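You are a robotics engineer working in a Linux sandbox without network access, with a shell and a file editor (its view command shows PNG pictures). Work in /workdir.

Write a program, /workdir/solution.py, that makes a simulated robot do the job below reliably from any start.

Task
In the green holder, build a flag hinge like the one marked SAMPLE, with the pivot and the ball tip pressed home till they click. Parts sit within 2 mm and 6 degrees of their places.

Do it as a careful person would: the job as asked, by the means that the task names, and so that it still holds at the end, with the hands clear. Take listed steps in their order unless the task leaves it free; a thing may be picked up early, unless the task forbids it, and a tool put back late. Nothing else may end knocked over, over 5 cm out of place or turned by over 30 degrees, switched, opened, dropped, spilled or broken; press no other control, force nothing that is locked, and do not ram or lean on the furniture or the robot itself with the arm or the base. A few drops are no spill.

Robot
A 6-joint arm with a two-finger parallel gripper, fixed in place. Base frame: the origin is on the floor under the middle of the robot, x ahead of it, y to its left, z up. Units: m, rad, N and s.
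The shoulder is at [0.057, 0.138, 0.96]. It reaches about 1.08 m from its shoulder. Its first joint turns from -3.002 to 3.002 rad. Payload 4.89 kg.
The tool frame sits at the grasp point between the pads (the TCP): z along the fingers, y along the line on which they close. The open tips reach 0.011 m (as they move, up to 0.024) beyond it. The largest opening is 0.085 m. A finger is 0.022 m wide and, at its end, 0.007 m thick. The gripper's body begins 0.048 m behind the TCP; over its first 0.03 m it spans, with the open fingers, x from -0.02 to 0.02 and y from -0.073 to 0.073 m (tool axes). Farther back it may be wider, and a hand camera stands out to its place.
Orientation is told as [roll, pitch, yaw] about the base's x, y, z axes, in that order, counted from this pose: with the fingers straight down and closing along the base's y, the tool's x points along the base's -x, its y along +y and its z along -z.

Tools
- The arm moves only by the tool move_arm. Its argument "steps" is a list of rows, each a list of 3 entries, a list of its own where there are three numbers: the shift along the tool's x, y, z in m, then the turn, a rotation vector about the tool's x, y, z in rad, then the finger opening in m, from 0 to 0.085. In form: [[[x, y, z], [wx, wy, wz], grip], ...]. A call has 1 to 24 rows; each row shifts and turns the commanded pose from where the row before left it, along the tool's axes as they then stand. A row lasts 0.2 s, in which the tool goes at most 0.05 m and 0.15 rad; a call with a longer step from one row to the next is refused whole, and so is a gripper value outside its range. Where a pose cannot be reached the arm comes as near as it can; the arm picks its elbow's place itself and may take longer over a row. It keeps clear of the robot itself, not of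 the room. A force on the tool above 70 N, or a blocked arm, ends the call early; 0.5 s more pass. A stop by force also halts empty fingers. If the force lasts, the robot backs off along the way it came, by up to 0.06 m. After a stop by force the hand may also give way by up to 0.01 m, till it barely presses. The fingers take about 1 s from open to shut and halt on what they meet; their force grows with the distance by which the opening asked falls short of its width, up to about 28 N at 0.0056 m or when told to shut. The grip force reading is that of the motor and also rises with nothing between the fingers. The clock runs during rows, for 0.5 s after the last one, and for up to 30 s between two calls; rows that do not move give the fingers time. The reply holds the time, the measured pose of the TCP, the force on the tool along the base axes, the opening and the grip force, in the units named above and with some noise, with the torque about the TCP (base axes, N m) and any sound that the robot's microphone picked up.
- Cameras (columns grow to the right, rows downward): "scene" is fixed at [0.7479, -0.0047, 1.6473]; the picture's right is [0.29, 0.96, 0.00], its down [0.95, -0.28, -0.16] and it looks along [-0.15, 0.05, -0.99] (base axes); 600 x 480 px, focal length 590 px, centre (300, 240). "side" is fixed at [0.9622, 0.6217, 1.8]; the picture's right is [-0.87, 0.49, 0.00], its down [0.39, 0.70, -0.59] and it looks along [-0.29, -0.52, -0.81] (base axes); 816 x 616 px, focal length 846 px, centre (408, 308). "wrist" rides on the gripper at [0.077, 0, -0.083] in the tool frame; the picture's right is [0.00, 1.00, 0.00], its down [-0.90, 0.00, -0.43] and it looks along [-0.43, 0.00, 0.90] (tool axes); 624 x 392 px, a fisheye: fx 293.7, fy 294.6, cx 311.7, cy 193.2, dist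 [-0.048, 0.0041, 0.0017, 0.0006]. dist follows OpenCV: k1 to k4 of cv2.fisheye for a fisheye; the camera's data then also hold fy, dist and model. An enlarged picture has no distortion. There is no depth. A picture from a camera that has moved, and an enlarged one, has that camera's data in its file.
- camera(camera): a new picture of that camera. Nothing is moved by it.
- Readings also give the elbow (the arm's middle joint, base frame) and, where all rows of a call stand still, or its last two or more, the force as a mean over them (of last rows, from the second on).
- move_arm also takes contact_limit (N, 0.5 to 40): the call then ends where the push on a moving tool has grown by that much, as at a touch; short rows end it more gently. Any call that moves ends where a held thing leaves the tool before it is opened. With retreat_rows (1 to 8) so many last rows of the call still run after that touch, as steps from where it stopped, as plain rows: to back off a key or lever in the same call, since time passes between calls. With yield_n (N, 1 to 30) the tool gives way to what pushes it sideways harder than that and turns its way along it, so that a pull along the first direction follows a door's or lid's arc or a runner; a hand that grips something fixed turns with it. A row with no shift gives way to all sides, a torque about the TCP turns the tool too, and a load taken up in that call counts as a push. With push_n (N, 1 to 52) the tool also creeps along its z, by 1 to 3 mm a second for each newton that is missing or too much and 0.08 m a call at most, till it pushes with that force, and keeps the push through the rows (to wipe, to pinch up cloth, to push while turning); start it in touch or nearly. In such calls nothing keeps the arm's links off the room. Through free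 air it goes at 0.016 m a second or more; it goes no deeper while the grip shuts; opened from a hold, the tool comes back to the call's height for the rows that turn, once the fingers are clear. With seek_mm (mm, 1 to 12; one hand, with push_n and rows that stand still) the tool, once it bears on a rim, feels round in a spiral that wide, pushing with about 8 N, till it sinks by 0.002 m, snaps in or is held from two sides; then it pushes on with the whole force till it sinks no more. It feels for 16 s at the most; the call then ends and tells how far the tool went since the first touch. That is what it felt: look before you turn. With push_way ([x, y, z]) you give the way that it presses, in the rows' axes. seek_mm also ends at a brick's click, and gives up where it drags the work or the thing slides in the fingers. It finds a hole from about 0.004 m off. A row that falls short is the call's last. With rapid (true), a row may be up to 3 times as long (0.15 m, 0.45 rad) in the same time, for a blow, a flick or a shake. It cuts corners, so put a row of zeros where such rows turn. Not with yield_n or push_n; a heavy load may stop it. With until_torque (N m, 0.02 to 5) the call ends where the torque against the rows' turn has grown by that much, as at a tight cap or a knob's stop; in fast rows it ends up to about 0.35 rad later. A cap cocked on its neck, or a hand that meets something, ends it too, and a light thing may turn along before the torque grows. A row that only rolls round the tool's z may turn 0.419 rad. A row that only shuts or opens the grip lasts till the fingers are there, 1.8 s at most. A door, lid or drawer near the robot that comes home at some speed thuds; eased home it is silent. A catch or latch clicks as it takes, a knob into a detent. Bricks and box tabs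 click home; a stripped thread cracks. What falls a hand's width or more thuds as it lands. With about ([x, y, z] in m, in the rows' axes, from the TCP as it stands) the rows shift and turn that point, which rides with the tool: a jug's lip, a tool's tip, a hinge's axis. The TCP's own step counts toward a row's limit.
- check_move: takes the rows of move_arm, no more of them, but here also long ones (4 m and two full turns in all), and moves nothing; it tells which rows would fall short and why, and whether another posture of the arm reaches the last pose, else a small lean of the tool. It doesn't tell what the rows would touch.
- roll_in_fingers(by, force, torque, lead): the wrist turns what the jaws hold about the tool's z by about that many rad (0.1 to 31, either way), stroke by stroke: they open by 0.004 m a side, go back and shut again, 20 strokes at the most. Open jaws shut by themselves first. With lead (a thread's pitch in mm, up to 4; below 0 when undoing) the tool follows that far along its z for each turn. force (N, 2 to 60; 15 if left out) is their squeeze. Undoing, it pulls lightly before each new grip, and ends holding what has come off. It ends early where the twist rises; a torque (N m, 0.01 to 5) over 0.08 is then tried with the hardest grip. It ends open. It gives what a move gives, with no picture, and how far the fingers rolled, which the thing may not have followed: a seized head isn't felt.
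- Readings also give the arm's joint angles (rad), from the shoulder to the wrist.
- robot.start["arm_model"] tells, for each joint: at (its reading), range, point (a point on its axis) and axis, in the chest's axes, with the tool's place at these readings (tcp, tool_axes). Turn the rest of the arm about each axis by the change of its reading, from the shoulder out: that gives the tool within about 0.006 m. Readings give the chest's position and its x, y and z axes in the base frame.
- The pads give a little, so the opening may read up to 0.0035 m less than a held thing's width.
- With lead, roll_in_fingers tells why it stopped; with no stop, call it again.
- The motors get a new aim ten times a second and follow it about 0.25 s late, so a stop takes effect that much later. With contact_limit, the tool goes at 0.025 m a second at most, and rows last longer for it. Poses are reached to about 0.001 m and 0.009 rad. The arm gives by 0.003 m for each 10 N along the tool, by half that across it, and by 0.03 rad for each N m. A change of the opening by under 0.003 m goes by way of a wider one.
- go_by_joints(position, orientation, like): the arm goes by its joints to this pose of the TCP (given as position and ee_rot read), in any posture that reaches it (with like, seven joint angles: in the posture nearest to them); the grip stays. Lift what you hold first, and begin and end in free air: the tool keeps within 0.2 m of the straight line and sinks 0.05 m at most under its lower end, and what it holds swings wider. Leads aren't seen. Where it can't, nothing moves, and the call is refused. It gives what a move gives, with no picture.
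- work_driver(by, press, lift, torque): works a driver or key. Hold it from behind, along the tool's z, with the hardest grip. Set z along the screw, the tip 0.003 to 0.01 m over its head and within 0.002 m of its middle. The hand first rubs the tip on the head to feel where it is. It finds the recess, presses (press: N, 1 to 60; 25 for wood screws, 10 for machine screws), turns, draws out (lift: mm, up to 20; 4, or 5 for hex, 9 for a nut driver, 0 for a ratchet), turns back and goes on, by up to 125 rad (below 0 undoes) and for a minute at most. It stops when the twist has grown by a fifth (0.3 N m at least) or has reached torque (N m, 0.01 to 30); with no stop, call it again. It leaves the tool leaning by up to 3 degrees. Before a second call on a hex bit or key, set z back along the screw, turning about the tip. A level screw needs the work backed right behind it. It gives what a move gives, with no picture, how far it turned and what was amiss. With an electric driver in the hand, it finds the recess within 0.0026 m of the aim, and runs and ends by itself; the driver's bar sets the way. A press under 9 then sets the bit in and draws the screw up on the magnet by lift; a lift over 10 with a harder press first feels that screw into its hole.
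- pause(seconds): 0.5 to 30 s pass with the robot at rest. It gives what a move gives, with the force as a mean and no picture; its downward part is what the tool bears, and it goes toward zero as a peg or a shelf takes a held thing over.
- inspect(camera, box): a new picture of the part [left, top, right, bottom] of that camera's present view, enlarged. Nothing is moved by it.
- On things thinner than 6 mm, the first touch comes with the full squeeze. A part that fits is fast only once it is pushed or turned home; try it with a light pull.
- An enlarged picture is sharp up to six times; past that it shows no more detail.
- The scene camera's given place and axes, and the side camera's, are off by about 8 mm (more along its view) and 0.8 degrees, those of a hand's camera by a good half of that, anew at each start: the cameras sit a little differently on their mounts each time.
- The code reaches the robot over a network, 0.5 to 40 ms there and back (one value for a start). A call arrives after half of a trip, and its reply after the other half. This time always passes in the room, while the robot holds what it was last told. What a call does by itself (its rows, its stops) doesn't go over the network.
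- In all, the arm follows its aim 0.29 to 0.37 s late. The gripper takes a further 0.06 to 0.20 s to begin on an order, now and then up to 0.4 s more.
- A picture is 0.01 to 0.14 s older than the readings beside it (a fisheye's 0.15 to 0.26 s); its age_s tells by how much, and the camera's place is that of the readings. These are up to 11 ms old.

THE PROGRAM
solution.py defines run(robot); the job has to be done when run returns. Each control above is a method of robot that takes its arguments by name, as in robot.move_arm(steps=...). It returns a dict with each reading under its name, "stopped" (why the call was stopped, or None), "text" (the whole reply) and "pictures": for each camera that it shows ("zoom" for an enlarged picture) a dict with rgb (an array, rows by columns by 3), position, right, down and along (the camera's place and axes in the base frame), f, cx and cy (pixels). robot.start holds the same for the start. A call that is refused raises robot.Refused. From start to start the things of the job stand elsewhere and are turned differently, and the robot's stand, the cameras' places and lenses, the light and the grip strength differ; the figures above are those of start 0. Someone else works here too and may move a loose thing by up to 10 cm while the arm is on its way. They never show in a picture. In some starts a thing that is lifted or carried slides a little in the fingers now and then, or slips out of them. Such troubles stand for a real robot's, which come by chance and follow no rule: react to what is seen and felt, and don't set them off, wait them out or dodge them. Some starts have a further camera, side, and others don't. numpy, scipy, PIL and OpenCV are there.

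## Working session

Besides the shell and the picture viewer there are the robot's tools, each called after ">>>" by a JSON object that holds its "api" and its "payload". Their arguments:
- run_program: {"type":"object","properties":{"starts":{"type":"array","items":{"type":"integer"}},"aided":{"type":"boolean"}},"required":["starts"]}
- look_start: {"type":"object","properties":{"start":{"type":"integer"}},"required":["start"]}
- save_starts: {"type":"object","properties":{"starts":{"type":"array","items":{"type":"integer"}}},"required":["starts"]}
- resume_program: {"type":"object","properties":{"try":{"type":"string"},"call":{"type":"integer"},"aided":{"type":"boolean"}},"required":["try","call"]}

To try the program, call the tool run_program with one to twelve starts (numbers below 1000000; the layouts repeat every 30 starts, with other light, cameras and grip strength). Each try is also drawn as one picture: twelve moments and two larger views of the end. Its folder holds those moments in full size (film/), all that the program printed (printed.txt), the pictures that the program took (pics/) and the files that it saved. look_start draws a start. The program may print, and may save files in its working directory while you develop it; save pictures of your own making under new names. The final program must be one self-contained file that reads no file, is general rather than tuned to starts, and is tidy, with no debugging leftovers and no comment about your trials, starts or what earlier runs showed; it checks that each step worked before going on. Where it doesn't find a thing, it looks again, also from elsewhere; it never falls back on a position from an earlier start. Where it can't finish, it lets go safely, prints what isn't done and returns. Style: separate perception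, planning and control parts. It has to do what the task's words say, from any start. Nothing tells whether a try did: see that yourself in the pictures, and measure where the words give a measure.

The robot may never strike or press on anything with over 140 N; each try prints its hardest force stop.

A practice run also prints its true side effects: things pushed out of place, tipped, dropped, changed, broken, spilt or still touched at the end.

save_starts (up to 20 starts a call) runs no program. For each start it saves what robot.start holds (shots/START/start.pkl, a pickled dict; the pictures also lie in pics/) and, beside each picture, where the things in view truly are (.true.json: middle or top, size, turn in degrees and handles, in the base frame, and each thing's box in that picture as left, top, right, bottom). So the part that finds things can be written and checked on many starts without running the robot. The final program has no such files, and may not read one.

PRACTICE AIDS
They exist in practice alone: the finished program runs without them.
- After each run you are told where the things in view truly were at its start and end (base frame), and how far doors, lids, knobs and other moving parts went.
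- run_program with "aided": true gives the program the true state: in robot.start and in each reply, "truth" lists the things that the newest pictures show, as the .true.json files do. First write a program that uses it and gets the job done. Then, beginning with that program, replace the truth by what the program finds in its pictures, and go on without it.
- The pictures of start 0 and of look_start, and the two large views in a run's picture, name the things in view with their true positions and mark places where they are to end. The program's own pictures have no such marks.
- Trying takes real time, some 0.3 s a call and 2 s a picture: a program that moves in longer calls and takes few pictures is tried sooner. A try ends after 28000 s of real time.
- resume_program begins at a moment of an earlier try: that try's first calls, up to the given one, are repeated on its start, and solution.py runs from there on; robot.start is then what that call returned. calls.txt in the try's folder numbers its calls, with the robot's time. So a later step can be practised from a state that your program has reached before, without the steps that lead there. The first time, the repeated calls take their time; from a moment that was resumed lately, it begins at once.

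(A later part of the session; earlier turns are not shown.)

View /workdir/pics/a.png

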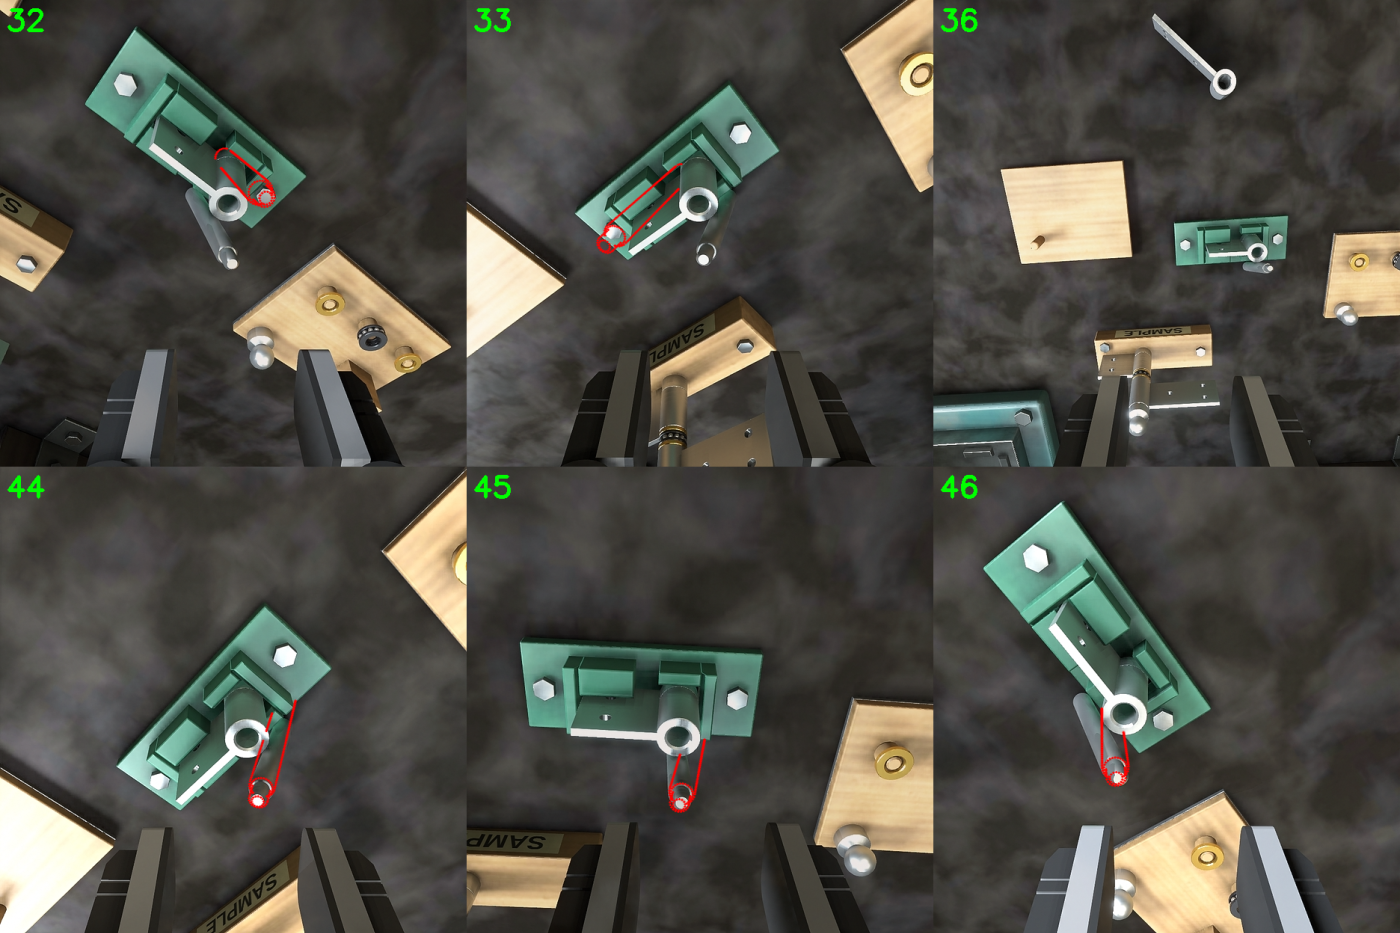

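```bash
cd /workdir/dev; wc -l s0*.py; cat s04_plan.py
```

```text
  293 s00_head.py
  133 s01_models.py
  282 s02_fit.py
  350 s03_find.py
  428 s04_plan.py
  120 s05_arm.py
  492 s06_job.py
 2098 total

# ======================================================================================
# Planning: what the arm reaches, what the hand keeps clear of, grasps and paths
# ======================================================================================

SHOULDER = np.array([0.06, 0.0, 0.96])
UPPER_ARM, FOREARM, SIDE_STEP, WRIST_LINK, TOOL_LENGTH = 0.425, 0.392, 0.134, 0.1, 0.242
JOINT_RADIUS = 0.068    # of a ball round each of the wrist's joints
ROLL_LIMIT = 2.95
HOVER = 0.032           # how far over its place a carried part is looked at
CARRY_HEIGHT = 0.055    # a part that is carried so high clears the wings wherever they stand
LEANS = (0, -0.15, 0.15, -0.3, 0.3, -0.45, 0.45)    # of the hand, where it cannot be upright
FINGERS_DOWN = np.diag([-1.0, 1.0, -1.0])


class Posture:
    """The arm, elbow up, with its TCP at a point and its fingers along a direction."""

    def __init__(self, point, direction):
        self.point, self.direction = point, direction
        wrist = point - TOOL_LENGTH * direction - SHOULDER
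        swing = heading(wrist) - np.arcsin(SIDE_STEP / max(np.hypot(*wrist[:2]), SIDE_STEP))
        out, side = level(swing), level(swing + np.pi / 2)
        self.link = unit(np.cross(direction, side))
        forearm_end = wrist - WRIST_LINK * self.link - SIDE_STEP * side
        span = np.linalg.norm(forearm_end)
        self.slack = UPPER_ARM + FOREARM - span
        self.joints = SHOULDER + np.array([wrist, wrist - WRIST_LINK * self.link, forearm_end])
        bend = np.arccos(np.clip((span ** 2 + FOREARM ** 2 - UPPER_ARM ** 2) / (2 * span * FOREARM), -1, 1))
        forearm_pitch = np.arctan2(forearm_end @ out, forearm_end[2]) + bend
        wrist_bend = forearm_pitch - np.arctan2(-self.link[2], self.link @ out)
        self.reachable = (self.slack > 0.008 and span > 0.3 and -1.0 < wrist_bend < 3.3
                          and abs(direction @ side) < 0.95)

    def roll_of(self, tool):
        """The last joint's angle for a tool pose."""
        return float(np.arctan2(np.cross(-self.link, tool[:3, 0]) @ self.direction, -self.link @ tool[:3, 0]))

    def tool_at(self, roll):
        return pose(frame(self.direction, -self.link) @ turn(roll * EZ), self.point)


def posture(tool):
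    return Posture(tool[:3, 3], tool[:3, 2])


def roll(tool):
    return posture(tool).roll_of(tool)


def reachable(tool):
    return posture(tool).reachable and abs(roll(tool)) < ROLL_LIMIT


def drawn_in(tool):
    """The tool pose, shifted toward the robot as far as the reach calls for."""
    inward = -unit(tool[:3, 3] * [1, 1, 0])
    poses = [shifted(tool, step * 0.01 * inward) for step in range(24)]
    return next(filter(reachable, poses), tool)


def aimed(point, yaw, lean=0.0):
    """The tool at a point, fingers down, turned by yaw and then leant about its closing line."""
    return pose(turn(yaw * EZ) @ FINGERS_DOWN @ turn(lean * EY), point)


def sweep(start, end, stride=0.04, swing=0.13):
    """Poses on a straight way from start to end that keeps the last joint within its range."""
    rolls = roll(start), roll(end)
    angle = abs(rolls[1] - rolls[0]) + angle_between(start[:3, 2], end[:3, 2])
    count = max(1, int(np.ceil(max(gap(start, end)[0] / stride, angle / swing))))
    while True:
        poses = [start]
        for share in np.arange(1, count + 1) / count:
            direction, point = ((1 - share) * start[:3, 2:] + share * end[:3, 2:]).T
            poses.append(Posture(point, unit(direction)).tool_at(np.dot(rolls, [1 - share, share])))
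        if count > 200 or max(gap(a, b)[1] for a, b in itertools.pairwise(poses)) <= swing:
            return poses[1:]
        count += 1 + count // 5


class Room:
    """The bench top and the things on it, as far as they are in the way."""

    def __init__(self, height, bodies):
        self.height = height
        self.points = np.concatenate([np.zeros((0, 3)), *(body.skin() for body in bodies)])

    def clearance(self, body, above=-np.inf):
        """How far a body is from the things, counting only their parts above a height."""
        near = np.linalg.norm(self.points - body.middle, axis=1) < body.radius + 0.03
        near &= self.points[:, 2] > above
        return float(body.distance(self.points[near]).min(initial=0.03))

    def top(self, point, radius=0.018, below=np.inf):
        """The height of what stands close round a point."""
        near = (np.linalg.norm((self.points - point)[:, :2], axis=1) < radius) & (self.points[:, 2] < below)
        return float(self.points[near, 2].max(initial=self.height))

    def floor(self, point):
        """The height of the bench, or of a board, under a point."""
        return self.top(point, 5 * MM, self.height + (BOARD_TOP + 4) * MM)

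    def is_clear(self, body, margin):
        return body.skin()[:, 2].min() > self.height + margin and self.clearance(body) > margin

    def admits(self, tool, opening, margin, held=None):
        """Whether the arm reaches the pose with the hand, the wrist and what is held all clear."""
        if not reachable(tool):
            return False
        joints = posture(tool).joints
        if joints[:, 2].min() < self.height + JOINT_RADIUS + 0.02:
            return False
        if np.linalg.norm(self.points[:, None] - joints, axis=2).min(initial=1) < JOINT_RADIUS + 0.01:
            return False
        return all(self.is_clear(body, margin) for body in carried(tool, opening, held))


def carried(tool, opening, held):
    """The hand at a tool pose, and what it holds."""
    return [hand(tool, opening)] + ([held.within(tool)] if held else [])


def lowest(tool, opening, held=None):
    """The height of the lowest point of the hand and of what it holds."""
    return min(body.skin()[:, 2].min() for body in carried(tool, opening, held))


def way_over(room, start, end, opening, held, height):
    """Legs (lists of poses) from start up to a height above the bench, across, and down to end."""
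    def corners(tool):
        rise = max(room.height + height - lowest(tool, opening, held), 0)
        high = shifted(tool, rise * EZ)
        while rise > 0 and not reachable(shifted(tool, rise * EZ)):
            rise -= 0.01
        return [tool, shifted(tool, max(rise, 0) * EZ), drawn_in(high)]

    legs = itertools.pairwise(corners(start) + corners(end)[::-1])
    return [sweep(a, b) for a, b in legs if max(gap(a, b)) > 1e-4]


def way_along(room, start, end, opening, held):
    """Legs from start to end that lift a part no higher than the things on its way call for."""
    def needed(tool):
        least = room.height + CARRY_HEIGHT - lowest(tool, opening, held)
        for rise in least + np.arange(16) * 0.01:
            if room.admits(shifted(tool, rise * EZ), opening, 0.02, held):
                return rise
        return least

    line = [start, *sweep(start, end, 0.025)]
    heights = np.array([tool[2, 3] + needed(tool) for tool in line])
    heights[[0, -1]] = np.maximum(heights[[0, -1]], (start[2, 3], end[2, 3]))
    rows = np.arange(len(line))
    ramps = (heights - 0.028 * np.abs(rows[:, None] - rows)).max(axis=1)
    line = [shifted(tool, (z - tool[2, 3]) * EZ) for tool, z in zip(line, ramps)]
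    return [sweep(start, line[0], 0.02), line[1:], sweep(line[-1], end, 0.02)]


def plan_way(room, start, end, opening, held=None):
    """The legs of a free way from start to end."""
    @functools.cache
    def way(height):
        if height is None:
            return way_along(room, start, end, opening, held)
        return way_over(room, start, end, opening, held, height)

    heights = [0] * (gap(start, end)[0] < 0.12) + [None] * bool(held) + [0.13, 0.2, 0.27]
    for margin, height in itertools.product((0.015, 0.004), heights):
        rows = itertools.pairwise([start, *itertools.chain(*way(height))])
        if all(room.admits(p, opening, min(margin, 0.3 * min(gap(p, start)[0], gap(p, end)[0])), held)
               for a, b in rows for p in sweep(a, b, 0.015) if gap(p, start)[0] > 0.01):
            return way(height)
    raise NoWay("no free way for the arm")


def viewpoint(target, yaw, lean, distance, aside=0.0):
    """The tool pose from which the camera sees a target above the fingers, aside of the middle."""
    tool = aimed(target, yaw, lean)
    return shifted(tool, -tool[:3, :3] @ carry(NOMINAL_MOUNT, distance * unit([aside, -0.08, 1])))


def plan_view(room, target, yaw, distance, lean=0.0, aside=0.0, floor=0.0):
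    """A free viewpoint as near to the wished one as can be, with the hand floor above the bench."""
    options = itertools.product(LEANS, (0, 0.4, -0.4, 0.8, -0.8), (0, 0.04, 0.08))
    for more_lean, more_yaw, farther in sorted(options, key=lambda o: 2 * abs(o[0]) + abs(o[1]) + 8 * o[2]):
        tool = viewpoint(target, yaw + more_yaw, lean + more_lean, distance + farther, aside)
        if (posture(tool).slack > 0.025 and lowest(tool, WIDEST) > room.height + floor
                and room.admits(tool, WIDEST, 0.015)):
            return tool
    raise NoWay("no free place to look from")


# How far above a standing part's lower end the finger tips come, mm.
PINCH_HEIGHT = {SHORT: 22, LONG: 20, PIVOT: 66, WASHER: -5, RACE: -3.5, TIP: 2.5}
# How far from a lying part's lower end the lowest corner of the pads comes, mm.
CORNER_HEIGHT = {SHORT: 41, LONG: 41, PIVOT: 68, WASHER: 2, RACE: 6, TIP: 11}

# Where the finger tips take the long wing's leaf to turn it, in the wing's frame, mm.
LEAF_GRIP = np.array([60, 0, 30])


class Grasp:
    """The tool's pose in a part's frame, the part's width there, and what it costs to use.

    In a snug grasp the fingers, opened no more than they must, go on until they touch.
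    In a rough one the part may turn as the fingers shut on it.
    """

    def __init__(self, tool, width, cost, snug=False, rough=False):
        self.tool, self.width, self.cost, self.snug, self.rough = tool, width, cost, snug, rough
        self.opening = width + (5 if snug else 12) * MM


def thickness(shape):
    return (10 if shape is PIVOT else 20) * MM


def stands(part):
    return tilt(part.pose) < 0.6


def pinches(room, part):
    """Grasps across a standing part's axis that keep the finger tips above what it stands on."""
    width, wish = thickness(part.shape), PINCH_HEIGHT[part.shape] * MM
    depth = max(wish, room.floor(part.at) + MM - part.at[2])
    if part.shape in WINGS:
        yaws = [(side + off, 0.5 * abs(off)) for side in (0, np.pi) for off in (0, -0.25, 0.25, -0.45, 0.45)]
    else:
        yaws = [(yaw, 0.0) for yaw in np.arange(24) * np.pi / 12]
    for (yaw, cost), lean in itertools.product(yaws, LEANS):
        low_side = -np.sign(lean) * PAD * MM
        rotation = aimed((0, 0, 0), yaw, lean)[:3, :3]
        aside = abs(lean) * low_side
        rise = abs(np.sin(lean)) * abs(low_side - aside)
        tool = pose(rotation, (depth + rise) * EZ - rotation @ [aside, 0, finger_reach(width)])
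        yield Grasp(tool, width, cost + 2 * abs(lean), snug=depth > wish + 2 * MM)


def side_pinches(room, part, leans, heights):
    """Grasps across a lying part's axis, with the hand leant toward the end that belongs on top.

    The fingers go as far past the axis as the bench, the boards and the part's own leaf allow.
    """
    width = thickness(part.shape)
    rolls = np.arange(-16, 17) * 0.05 if part.shape in WINGS else (0, -0.2, 0.2, -0.45, 0.45)
    for roll_, lean, height, side in itertools.product(rolls, leans, np.array(heights) * MM, (1, -1)):
        out = level(heading(part.pose[2, :3]) + roll_)
        rotation = frame(-np.cos(lean) * out - np.sin(lean) * EZ, side * EZ)
        corner = rotation @ [side * np.sign(lean) * PAD * MM, 0, finger_reach(width)]
        for depth in np.array([9, 7, 5.5, 4.5, 4, 3.5, 3, 2.5, 2]) * MM:
            tool = pose(rotation, height * EZ - depth * out - corner)
            grasp = Grasp(tool, width, 8 * MM / depth, snug=True)
            shut, opened = hand(tool, width + 2 * MM), hand(part.pose @ tool, grasp.opening)
            if part.shape.distance(shut.skin()).min() > 0 and room.is_clear(opened, 0):
                yield grasp
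                break


def clasps(part):
    """Grasps on the two ends of a lying wing's knuckle."""
    for roll_, side in itertools.product((0, -0.3, 0.3), (1, -1)):
        out = level(heading(part.pose[2, :3]) + roll_)
        rotation = frame(-out, side * np.cross(out, EZ))
        tool = pose(rotation, KNUCKLE / 2 * MM * EZ + (finger_reach(KNUCKLE * MM) - 5 * MM) * out)
        yield Grasp(tool, KNUCKLE * MM, abs(roll_))


def grabs(room, part):
    """Rough grasps from above across whatever comes between the fingers, for a part in any pose.

    It is best if the pads meet the part right opposite each other, well up from their tips,
    and close to its middle.
    """
    skin, back = part.skin(), inverse(part.pose)
    heights = room.floor(part.middle) + np.array([1, 11.5, 20, 28, 38, 50]) * MM
    heights = heights[heights < skin[:, 2].max() - 1.5 * MM]
    for yaw, lean, z in itertools.product(np.arange(24) * np.pi / 12, (0, -0.25, 0.25, -0.5, 0.5), heights):
        axes = aimed((0, 0, 0), yaw, lean)[:3, :3]
        points = (skin - part.middle) @ axes
        for x in np.arange(points[:, 0].min() + 5 * MM, points[:, 0].max() - 4 * MM, 4 * MM):
            tips = (z + abs(np.sin(lean)) * PAD * MM - part.middle[2] - x * axes[2, 0]) / axes[2, 2]
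            inside = points[(np.abs(points[:, 0] - x) < PAD * MM) & (points[:, 2] < tips)]
            width = np.ptp(inside[:, 1]) if len(inside) > 5 else 0
            if not 3 * MM < width < WIDEST - 12 * MM:
                continue
            left = inside[inside[:, 1] < inside[:, 1].min() + 0.7 * MM]
            right = inside[inside[:, 1] > inside[:, 1].max() - 0.7 * MM]
            skew = np.linalg.norm((left[:, None] - right)[..., ::2], axis=2).min() / width
            bite = tips - max(left[:, 2].min(), right[:, 2].min())
            at = part.middle + axes @ [x, inside[:, 1].min() + width / 2, tips - finger_reach(width)]
            lever = np.hypot(*(at - part.middle)[:2])
            cost = 4 * skew + 2 * max(0, 1 - bite / (4 * MM)) + 40 * lever + abs(lean)
            yield Grasp(back @ pose(axes, at), width, cost, snug=True, rough=True)


def standoff(part, grasp, clear):
    """The grasp's tool pose, drawn back until the hand is clear above the part."""
    tool = part.pose @ grasp.tool
    back = (part.skin()[:, 2].max() + clear - lowest(tool, grasp.opening)) / -tool[2, 2]
    while back > 0 and not reachable(shifted(tool, -back * tool[:3, 2])):
        back -= 0.01
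    return shifted(tool, -back * tool[:3, 2])


def ease(room, tool, opening, back, above):
    """The cost of coming to a tool pose from one that is shifted by back; infinite if it cannot be."""
    way = [shifted(tool, share * back) for share in (0, 0.3, 0.6, 1)]
    if not all(room.admits(p, opening, 0) for p in way):
        return np.inf
    clearance = min(room.clearance(hand(p, opening), above) for p in way)
    return (1.2 * max(0, 1 - clearance / (7 * MM)) + 0.6 * max(0, 1 - posture(way[-1]).slack / 0.04)
            + 0.3 * max(0, abs(roll(tool)) - 2.4))


class Place:
    """Poses, each with a cost, at which a part may be set down, and the height where it enters."""

    def __init__(self, poses, entry):
        self.poses, self.entry = poses, entry


def seat_of(holder, shape, height):
    return Body(shape, holder.pose @ pose(turn(np.pi * EZ * (shape is LONG)), height * MM * EZ))


def place_in_hinge(seat, floor):
    """The place of a part whose seat lies over the holder's floor at the given height."""
    yaws = [0] if seat.shape in WINGS else np.arange(24) * np.pi / 12
    entry = {SHORT: HOLDER_WALL, PIVOT: KNUCKLE}.get(seat.shape, BORE_FLOOR + PIVOT_LENGTH)
    return Place([(0.0, seat.pose @ pose(turn(yaw * EZ))) for yaw in yaws], floor + entry * MM)


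def place_on_bench(room, holder, shape, rotations, near, anyhow=False):
    """Free spots on the bench between the holder and the robot, for a part turned in one of some ways.

    Unless it may lie anyhow, a lying part is to point at the robot with its upper end, as it can
    then be stood up.
    """
    stances = [rested(shape, rotation) for rotation in rotations]
    along, inward = holder.pose[:3, 0], -holder.pose[:3, 1] * np.sign(holder.pose[:3, 1] @ holder.at)
    spots = []
    for x, y in itertools.product(np.arange(-8, 10) * 0.04, (0.02, 0.06, 0.1, 0.14)):
        at = np.array([*(holder.at + x * along + y * inward)[:2], room.height])
        free = np.linalg.norm((room.points - at)[:, :2], axis=1).min() - stances[0].radius
        if free > 0.012:
            spots.append((15 * max(0, 0.05 - free) + 2 * np.linalg.norm((at - near)[:2]), at))
    spots = sorted(spots, key=lambda spot: spot[0])[:14]
    poses = [(cost, pose(turn(yaw * EZ), at) @ stance.pose) for cost, at in spots
             for stance in stances for yaw in np.arange(24) * np.pi / 12]
    poses = [(cost, p) for cost, p in poses if anyhow or p[2, 2] > 0.9 or p[:3, 2] @ inward > 0.7]
    return Place(poses, room.height)


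def letting_go(held, target, opening):
    """The tool pose at which a part is let go. A ring slides the last bit, as the fingers stick out."""
    tool = target @ inverse(held.pose)
    if held.shape in RINGS:
        tool = shifted(tool, max(0, target[2, 3] + 1.5 * MM - lowest(tool, opening)) * EZ)
    return tool


def cheapest(options, more_cost, enough):
    """The (cost, item) with the lowest sum of its given cost and a further, dearly computed one.

    The search ends early when enough items have proved possible.
    """
    found = [(np.inf, None)]
    for cost, item in sorted(options, key=lambda option: option[0]):
        if cost >= found[0][0] or len(found) > enough:
            break
        cost += more_cost(item)
        if np.isfinite(cost):
            found = sorted([*found, (cost, item)], key=lambda option: option[0])
    return found[0]


def plan_placing(room, held, opening, place, near):
    """The cheapest (cost, pose of the part) for setting the held part down at a place."""
    def lowering(target):
        rise = place.entry - Body(held.shape, target).skin()[:, 2].min() + HOVER
        return ease(room, letting_go(held, target, opening), opening, rise * EZ, room.height + 0.012)

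    options = [(cost + 0.08 * abs(roll(tool) - roll(near)), target) for cost, target in place.poses
               for tool in [target @ inverse(held.pose)] if reachable(tool)]
    return cheapest(options, lowering, 5)


def plan_grasp(room, part, grasps, place, start):
    """The cheapest grasp with which the part can be both picked up and set down at a place."""
    def handling(grasp):
        tool = part.pose @ grasp.tool
        cost = ease(room, tool, grasp.opening, -0.06 * tool[:3, 2], part.skin()[:, 2].min() + MM)
        if np.isfinite(cost):
            cost += plan_placing(room, Body(part.shape, inverse(grasp.tool)), grasp.opening, place, tool)[0]
        return cost

    options = [(grasp.cost + 0.08 * abs(roll(tool) - roll(start)), grasp) for grasp in grasps
               for tool in [part.pose @ grasp.tool]
               if reachable(tool) and reachable(shifted(tool, 0.05 * EZ))]
    return cheapest(options, handling, 12)[1]


def plan_handling(room, holder, part, goal, start):
    """A grasp and a place for a part: the goal if that can be, else a spot from which it can."""
    def on_bench(rotations, anyhow=False):
        return place_on_bench(room, holder, part.shape, rotations, part.middle, anyhow)

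    def options():
        if stands(part):
            yield list(pinches(room, part)), goal
            yield list(pinches(room, part)), on_bench([np.eye(3)])
        else:
            leans = (0.25, 0.35, 0.45) if part.shape in WINGS else (0.6, 0.72, 0.84)
            grasps = list(side_pinches(room, part, leans, [CORNER_HEIGHT[part.shape]]))
            yield grasps, on_bench([np.eye(3)]) if part.shape in WINGS else goal
            length = part.shape.skin[:, 2].max() / MM
            grasps += side_pinches(room, part, (0, -0.3, 0.3), length * np.array([0.5, 0.3, 0.7]))
            grasps += clasps(part) if part.shape in WINGS else []
            lying = [body.pose[:3, :3] for body in resting(part.shape) if abs(body.pose[2, 2]) < 0.3][::2]
            yield grasps, on_bench(lying or [np.eye(3)])
        yield list(grabs(room, part)), on_bench([part.pose[:3, :3]], anyhow=True)

    for grasps, place in options():
        grasp = plan_grasp(room, part, grasps, place, start)
        if grasp:
            return grasp, place
    raise NoWay(f"there is no way to take hold of the {part.shape.name}")
```

```bash
cd /workdir/dev; cat s05_arm.py; cat mk.sh; cat x_dev.py
```

```text
# ======================================================================================
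# Control: the arm and the gripper
# ======================================================================================

CREEP = 0.45 * MM       # how far a pushing tool goes through free air, for each row and newton
SCATTER = 0.45 * MM     # how far from its aim the tool comes to rest
GIVE = 0.3 * MM         # how far the arm gives for each newton along the tool
TOUCH = 5               # a force on the tool that neither a part's weight nor noise explains, N


class Arm:
    """Moves the tool by poses in the base frame, and keeps the newest readings.

    Rows count from the pose that the motors were last told, the aim, and every move ends a
    little off it by chance. So the aim is tracked apart from the measured pose of the tool.
    """

    def __init__(self, robot):
        self.robot = robot
        self.heard = ""
        self._read(robot.start)
        self.aim, self.aim_variance = self.tool, SCATTER ** 2
        self.order = min(self.opening, WIDEST)      # the opening that the fingers are told

    def _read(self, reply):
        rotation = Rotation.from_euler("xyz", reply["ee_rot"]).as_matrix() @ FINGERS_DOWN
        self.tool = pose(rotation, reply["position"])
        self.opening = reply["gripper_width"]
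        self.force = np.array(reply.get("mean force", reply["force"]))
        self.stopped = reply["stopped"]

    def call(self, control, **arguments):
        """Calls one of the robot's controls, and notes what was heard meanwhile."""
        try:
            reply = getattr(self.robot, control)(**arguments)
        except self.robot.Refused as refusal:
            raise Trouble(f"the robot refused a call: {refusal}") from refusal
        self.heard += str(reply.get("heard") or "")
        return reply

    def _track_aim(self, told, pushed):
        """Updates the aim after a call that was to end at the pose told."""
        distance, angle = gap(self.aim, told)
        miss = self.tool[:3, 3] - told[:3, 3]
        twist = gap(self.tool, told)[1]
        share = 1 if twist > 0.025 else 0.3 if angle > 0.004 else 0
        rotation = between(told, self.tool, share)[:3, :3]
        if self.stopped or pushed:
            self.aim, self.aim_variance = pose(rotation, self.tool[:3, 3] - GIVE * self.force), (2 * MM) ** 2
            return
        surprise = max(0, np.linalg.norm(miss) - 1.5 * MM)
        variance = self.aim_variance + (0.2 * MM + 0.006 * distance) ** 2 + surprise ** 2
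        share = variance / (variance + SCATTER ** 2) if distance > MM else 0
        self.aim, self.aim_variance = pose(rotation, told[:3, 3] + share * miss), (1 - share) * variance

    def follow(self, poses, rest=0, **options):
        """Runs through the poses, a row each, then stands for some rows. False if stopped."""
        poses = [self.aim, *poses]
        poses += poses[-1:] * rest
        steps = [inverse(a) @ b for a, b in itertools.pairwise(poses)]
        rows = [[s[:3, 3].tolist(), turn_vector(s[:3, :3]).tolist(), self.order] for s in steps]
        for first in range(0, len(rows), 24):
            self._read(self.call("move_arm", steps=rows[first:first + 24], **options))
            if self.stopped or first + 24 >= len(rows):
                self._track_aim(poses[min(first + 24, len(rows))], "push_n" in options)
                return not self.stopped

    def travel(self, legs):
        """Runs through legs in free air, with a row of rest at each corner."""
        if not self.follow([p for leg in legs for p in leg + leg[-1:]], rest=2):
            raise Trouble(f"the arm was stopped on its way: {self.stopped}")

    def move(self, goal, stride=0.04):
        self.travel([sweep(self.aim, goal, stride)])

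    def shift(self, by, stride=0.02):
        self.move(shifted(self.aim, by), stride)

    def rise(self, by):
        """Goes up by a height, and toward the robot as far as the reach calls for."""
        if by > 0:
            self.move(drawn_in(shifted(self.aim, by * EZ)), 0.02)

    @property
    def holds_something(self):
        return self.order == 0 and self.opening > 1.5 * MM

    def align(self, point, goal, tolerance):
        """Steps up and down until a point in the tool frame stands plumb over the goal."""
        for attempt in range(16):
            if np.linalg.norm(self.force) > TOUCH:
                raise Trouble("the hand touches something where it should be free")
            if np.linalg.norm((goal - carry(self.tool, point))[:2]) < tolerance * (1 + attempt / 12):
                break
            expected = self.aim[:3, 3] + self.tool[:3, :3] @ point
            self.shift(goal - expected + (1 - attempt % 2) * 2 * MM * EZ)

    def push(self, way, force, rows):
        """Creeps along a direction, which keeps the tool's place sideways, and pushes with a force."""
        if not self.follow([], rest=rows, push_n=force, push_way=(way @ self.aim[:3, :3]).tolist()):
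            raise Trouble(f"the arm was stopped while pushing: {self.stopped}")

    def creep(self, way, length, force):
        """Creeps on by a length or until it gets no further; returns what is left of the length."""
        end, left, before = self.tool[:3, 3] @ way + length, length, np.inf
        while left > 0.7 * MM and before - left > 0.4 * MM:
            gentle = force if left > 6 * MM else min(force, 2.5)
            self.push(way, gentle, int(np.clip((left - 2 * MM) / (CREEP * gentle), 2, 20)))
            before, left = left, end - self.tool[:3, 3] @ way
        return left

    @property
    def clicks(self):
        """How many snap joints have been heard to take, less those heard to come apart."""
        return self.heard.count("snap") + self.heard.count("click") - self.heard.count("pop")

    def grip(self, opening):
        self.order = float(np.clip(opening, 0, WIDEST))
        self.follow([], rest=4)
#!/bin/bash
# usage: mk.sh [extra files]  -> solution.py
cd /workdir/dev; cat s[0-9][0-9]_*.py "$@" > ../solution.py


# ---- development logging (not part of the final file) ----
import time as _time, pickle as _pickle, re as _re
_print = print
_LOG = []
def print(*a): note(*a)
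def note(*a):
    _LOG.append(" ".join(map(str, a)))
    with open("log.txt", "a") as f: f.write(_LOG[-1] + "\n")
_QUIET = True
def show(b): return f"{b.shape.name} {np.round(b.at*1e3,1).tolist()} ax {np.round(b.pose[:3,2],3).tolist()} yaw {np.degrees(heading(b.pose[:3,0])):.1f} q {b.quality:.2f}"
_VIEWS = []; _FITS = []
class _Spy:
    def __init__(s, robot): s.r = robot; s.start = robot.start; s.Refused = robot.Refused; s.n = 0
    def __getattr__(s, name):
        f = getattr(s.r, name)
        def call(**kw):
            r = f(**kw); s.n += 1
            if name != "inspect":
                opts = " ".join(f"{k}={v}" for k, v in kw.items() if k not in ("steps", "push_way"))
                extra = {k: v for k, v in r.items() if k not in ("text", "pictures", "stopped", "clock", "position", "ee_rot", "force", "torque", "gripper_width", "grip_force", "joint angles", "elbow", "chest position", "chest axes", "mean force", "truth", "stops so far", "joints allow a turn about the tool's z of")}
                note(f"   #{s.n} t{r.get('clock')} {name.replace('move_arm','')}[{len(kw.get('steps', []))}] {opts or ''} p{np.round(np.array(r.get('position'))*1e3,1).tolist()} F{r.get('mean force', r.get('force'))} w{r.get('gripper_width')} g{r.get('grip_force')} {r['stopped'] or ''} {extra or ''}")
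            else: note(f"   #{s.n} view {len(_VIEWS)} rss {_rss()}")
            return r
        return call
_look = Eyes.look
def _look2(s, *a):
    v = _look(s, *a); v.index = len(_VIEWS); _VIEWS.append(dict(jpg=cv2.imencode(".png", v.rgb)[1], f=v.f, cx=v.centre[0] + .5, cy=v.centre[1] + .5, tool=v.tool, w=v.opening)); _MOUNT[:] = [v.mount]; _dump(); return v
_MOUNT = []
def _dump(always=False):
    if always or len(_VIEWS) % 5 == 3 or True: _pickle.dump(dict(views=_VIEWS, fits=_FITS, mount=_MOUNT[0].pose if _MOUNT else None), open("views.pkl", "wb"))
Eyes.look = _look2
_fit = fit
def fit(views, start, doubt, others=(), **kw):
    b = _fit(views, start, doubt, others, **kw)
    if len(kw.get("reaches", [0])) and kw.get("reaches", [0])[0] < 4:
        _LAST.append(b)
    return b
_LAST = []
def _finder(name):
    f = globals()[name]
    def g(views, body, *a):
        _LAST.clear(); r = f(views, body, *a); vs = views if isinstance(views, list) else [views]
        b = max(_LAST, key=lambda x: x.quality) if r is None else r.within(vs[0].tool) if name == "find_held" else r
        ref = body.within(vs[0].tool) if name == "find_held" else body
        note("      " + name, [v.index for v in vs], "NONE" if r is None else "", show(b), "moved", np.round((b.at - ref.at) * 1e3, 1).tolist(), f"{np.degrees(gap(b.pose, ref.pose)[1]):.0f}deg")
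        _FITS.extend((v.index, b.shape.name, b.pose.copy(), v.outline(b, a[0] if a else ())[1]) for v in vs)
        return r
    globals()[name] = g
for _n in ("find_again", "find_held", "find_over"): _finder(_n)
def _wrap(name):
    f = getattr(Job, name)
    def g(s, *a, **k):
        t = _time.process_time()
        note(">", name, *[x.name if isinstance(x, Shape) else show(x) for x in a if isinstance(x, (Shape, Body))])
        try: r = f(s, *a, **k)
        except Trouble as e:
            if not getattr(e, 'noted', 0): note('!!', e); e.noted = 1
            raise
        if name == "search":
            for b in s.things(): note("      ", show(b))
        if name == "calibrate":
            e = inverse(NOMINAL_MOUNT) @ s.eyes.mount.pose; note("      mount", np.round(e[:3, 3] * 1e3, 2), np.round(np.degrees(turn_vector(e[:3, :3])), 2), show(s.holder))
        if _time.process_time() - t > 3: note("<", name, f"{_time.process_time() - t:.0f}s")
        return r
    setattr(Job, name, g)
for _n in [n for n in vars(Job) if n not in ("things", "room", "go", "overview", "missing", "find", "rise_to", "next_seat", "look_at", "promise", "check_grip", "look_over", "locate", "has_clicked", "build", "do") and not n.startswith("_") and callable(getattr(Job, n))]: _wrap(_n)
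_plan_handling = plan_handling
def plan_handling(room, holder, part, goal, start):
    t = _time.process_time(); g, p = _plan_handling(room, holder, part, goal, start)
    T = part.pose @ g.tool
    note("      plan", "goal" if p is goal else "bench", f"cost {g.cost:.2f} snug {g.snug} tool z {np.round(T[:3,2],2).tolist()} y {np.round(T[:3,1],2).tolist()} {_time.process_time()-t:.1f}s")
    return g, p
_run = run
def run(robot):
    import faulthandler; faulthandler.enable(open("fault.txt", "w"))
    try:
        _run(_Spy(robot))
    finally:
        _dump(True)
        _print(_LOG[-1][:200])
```

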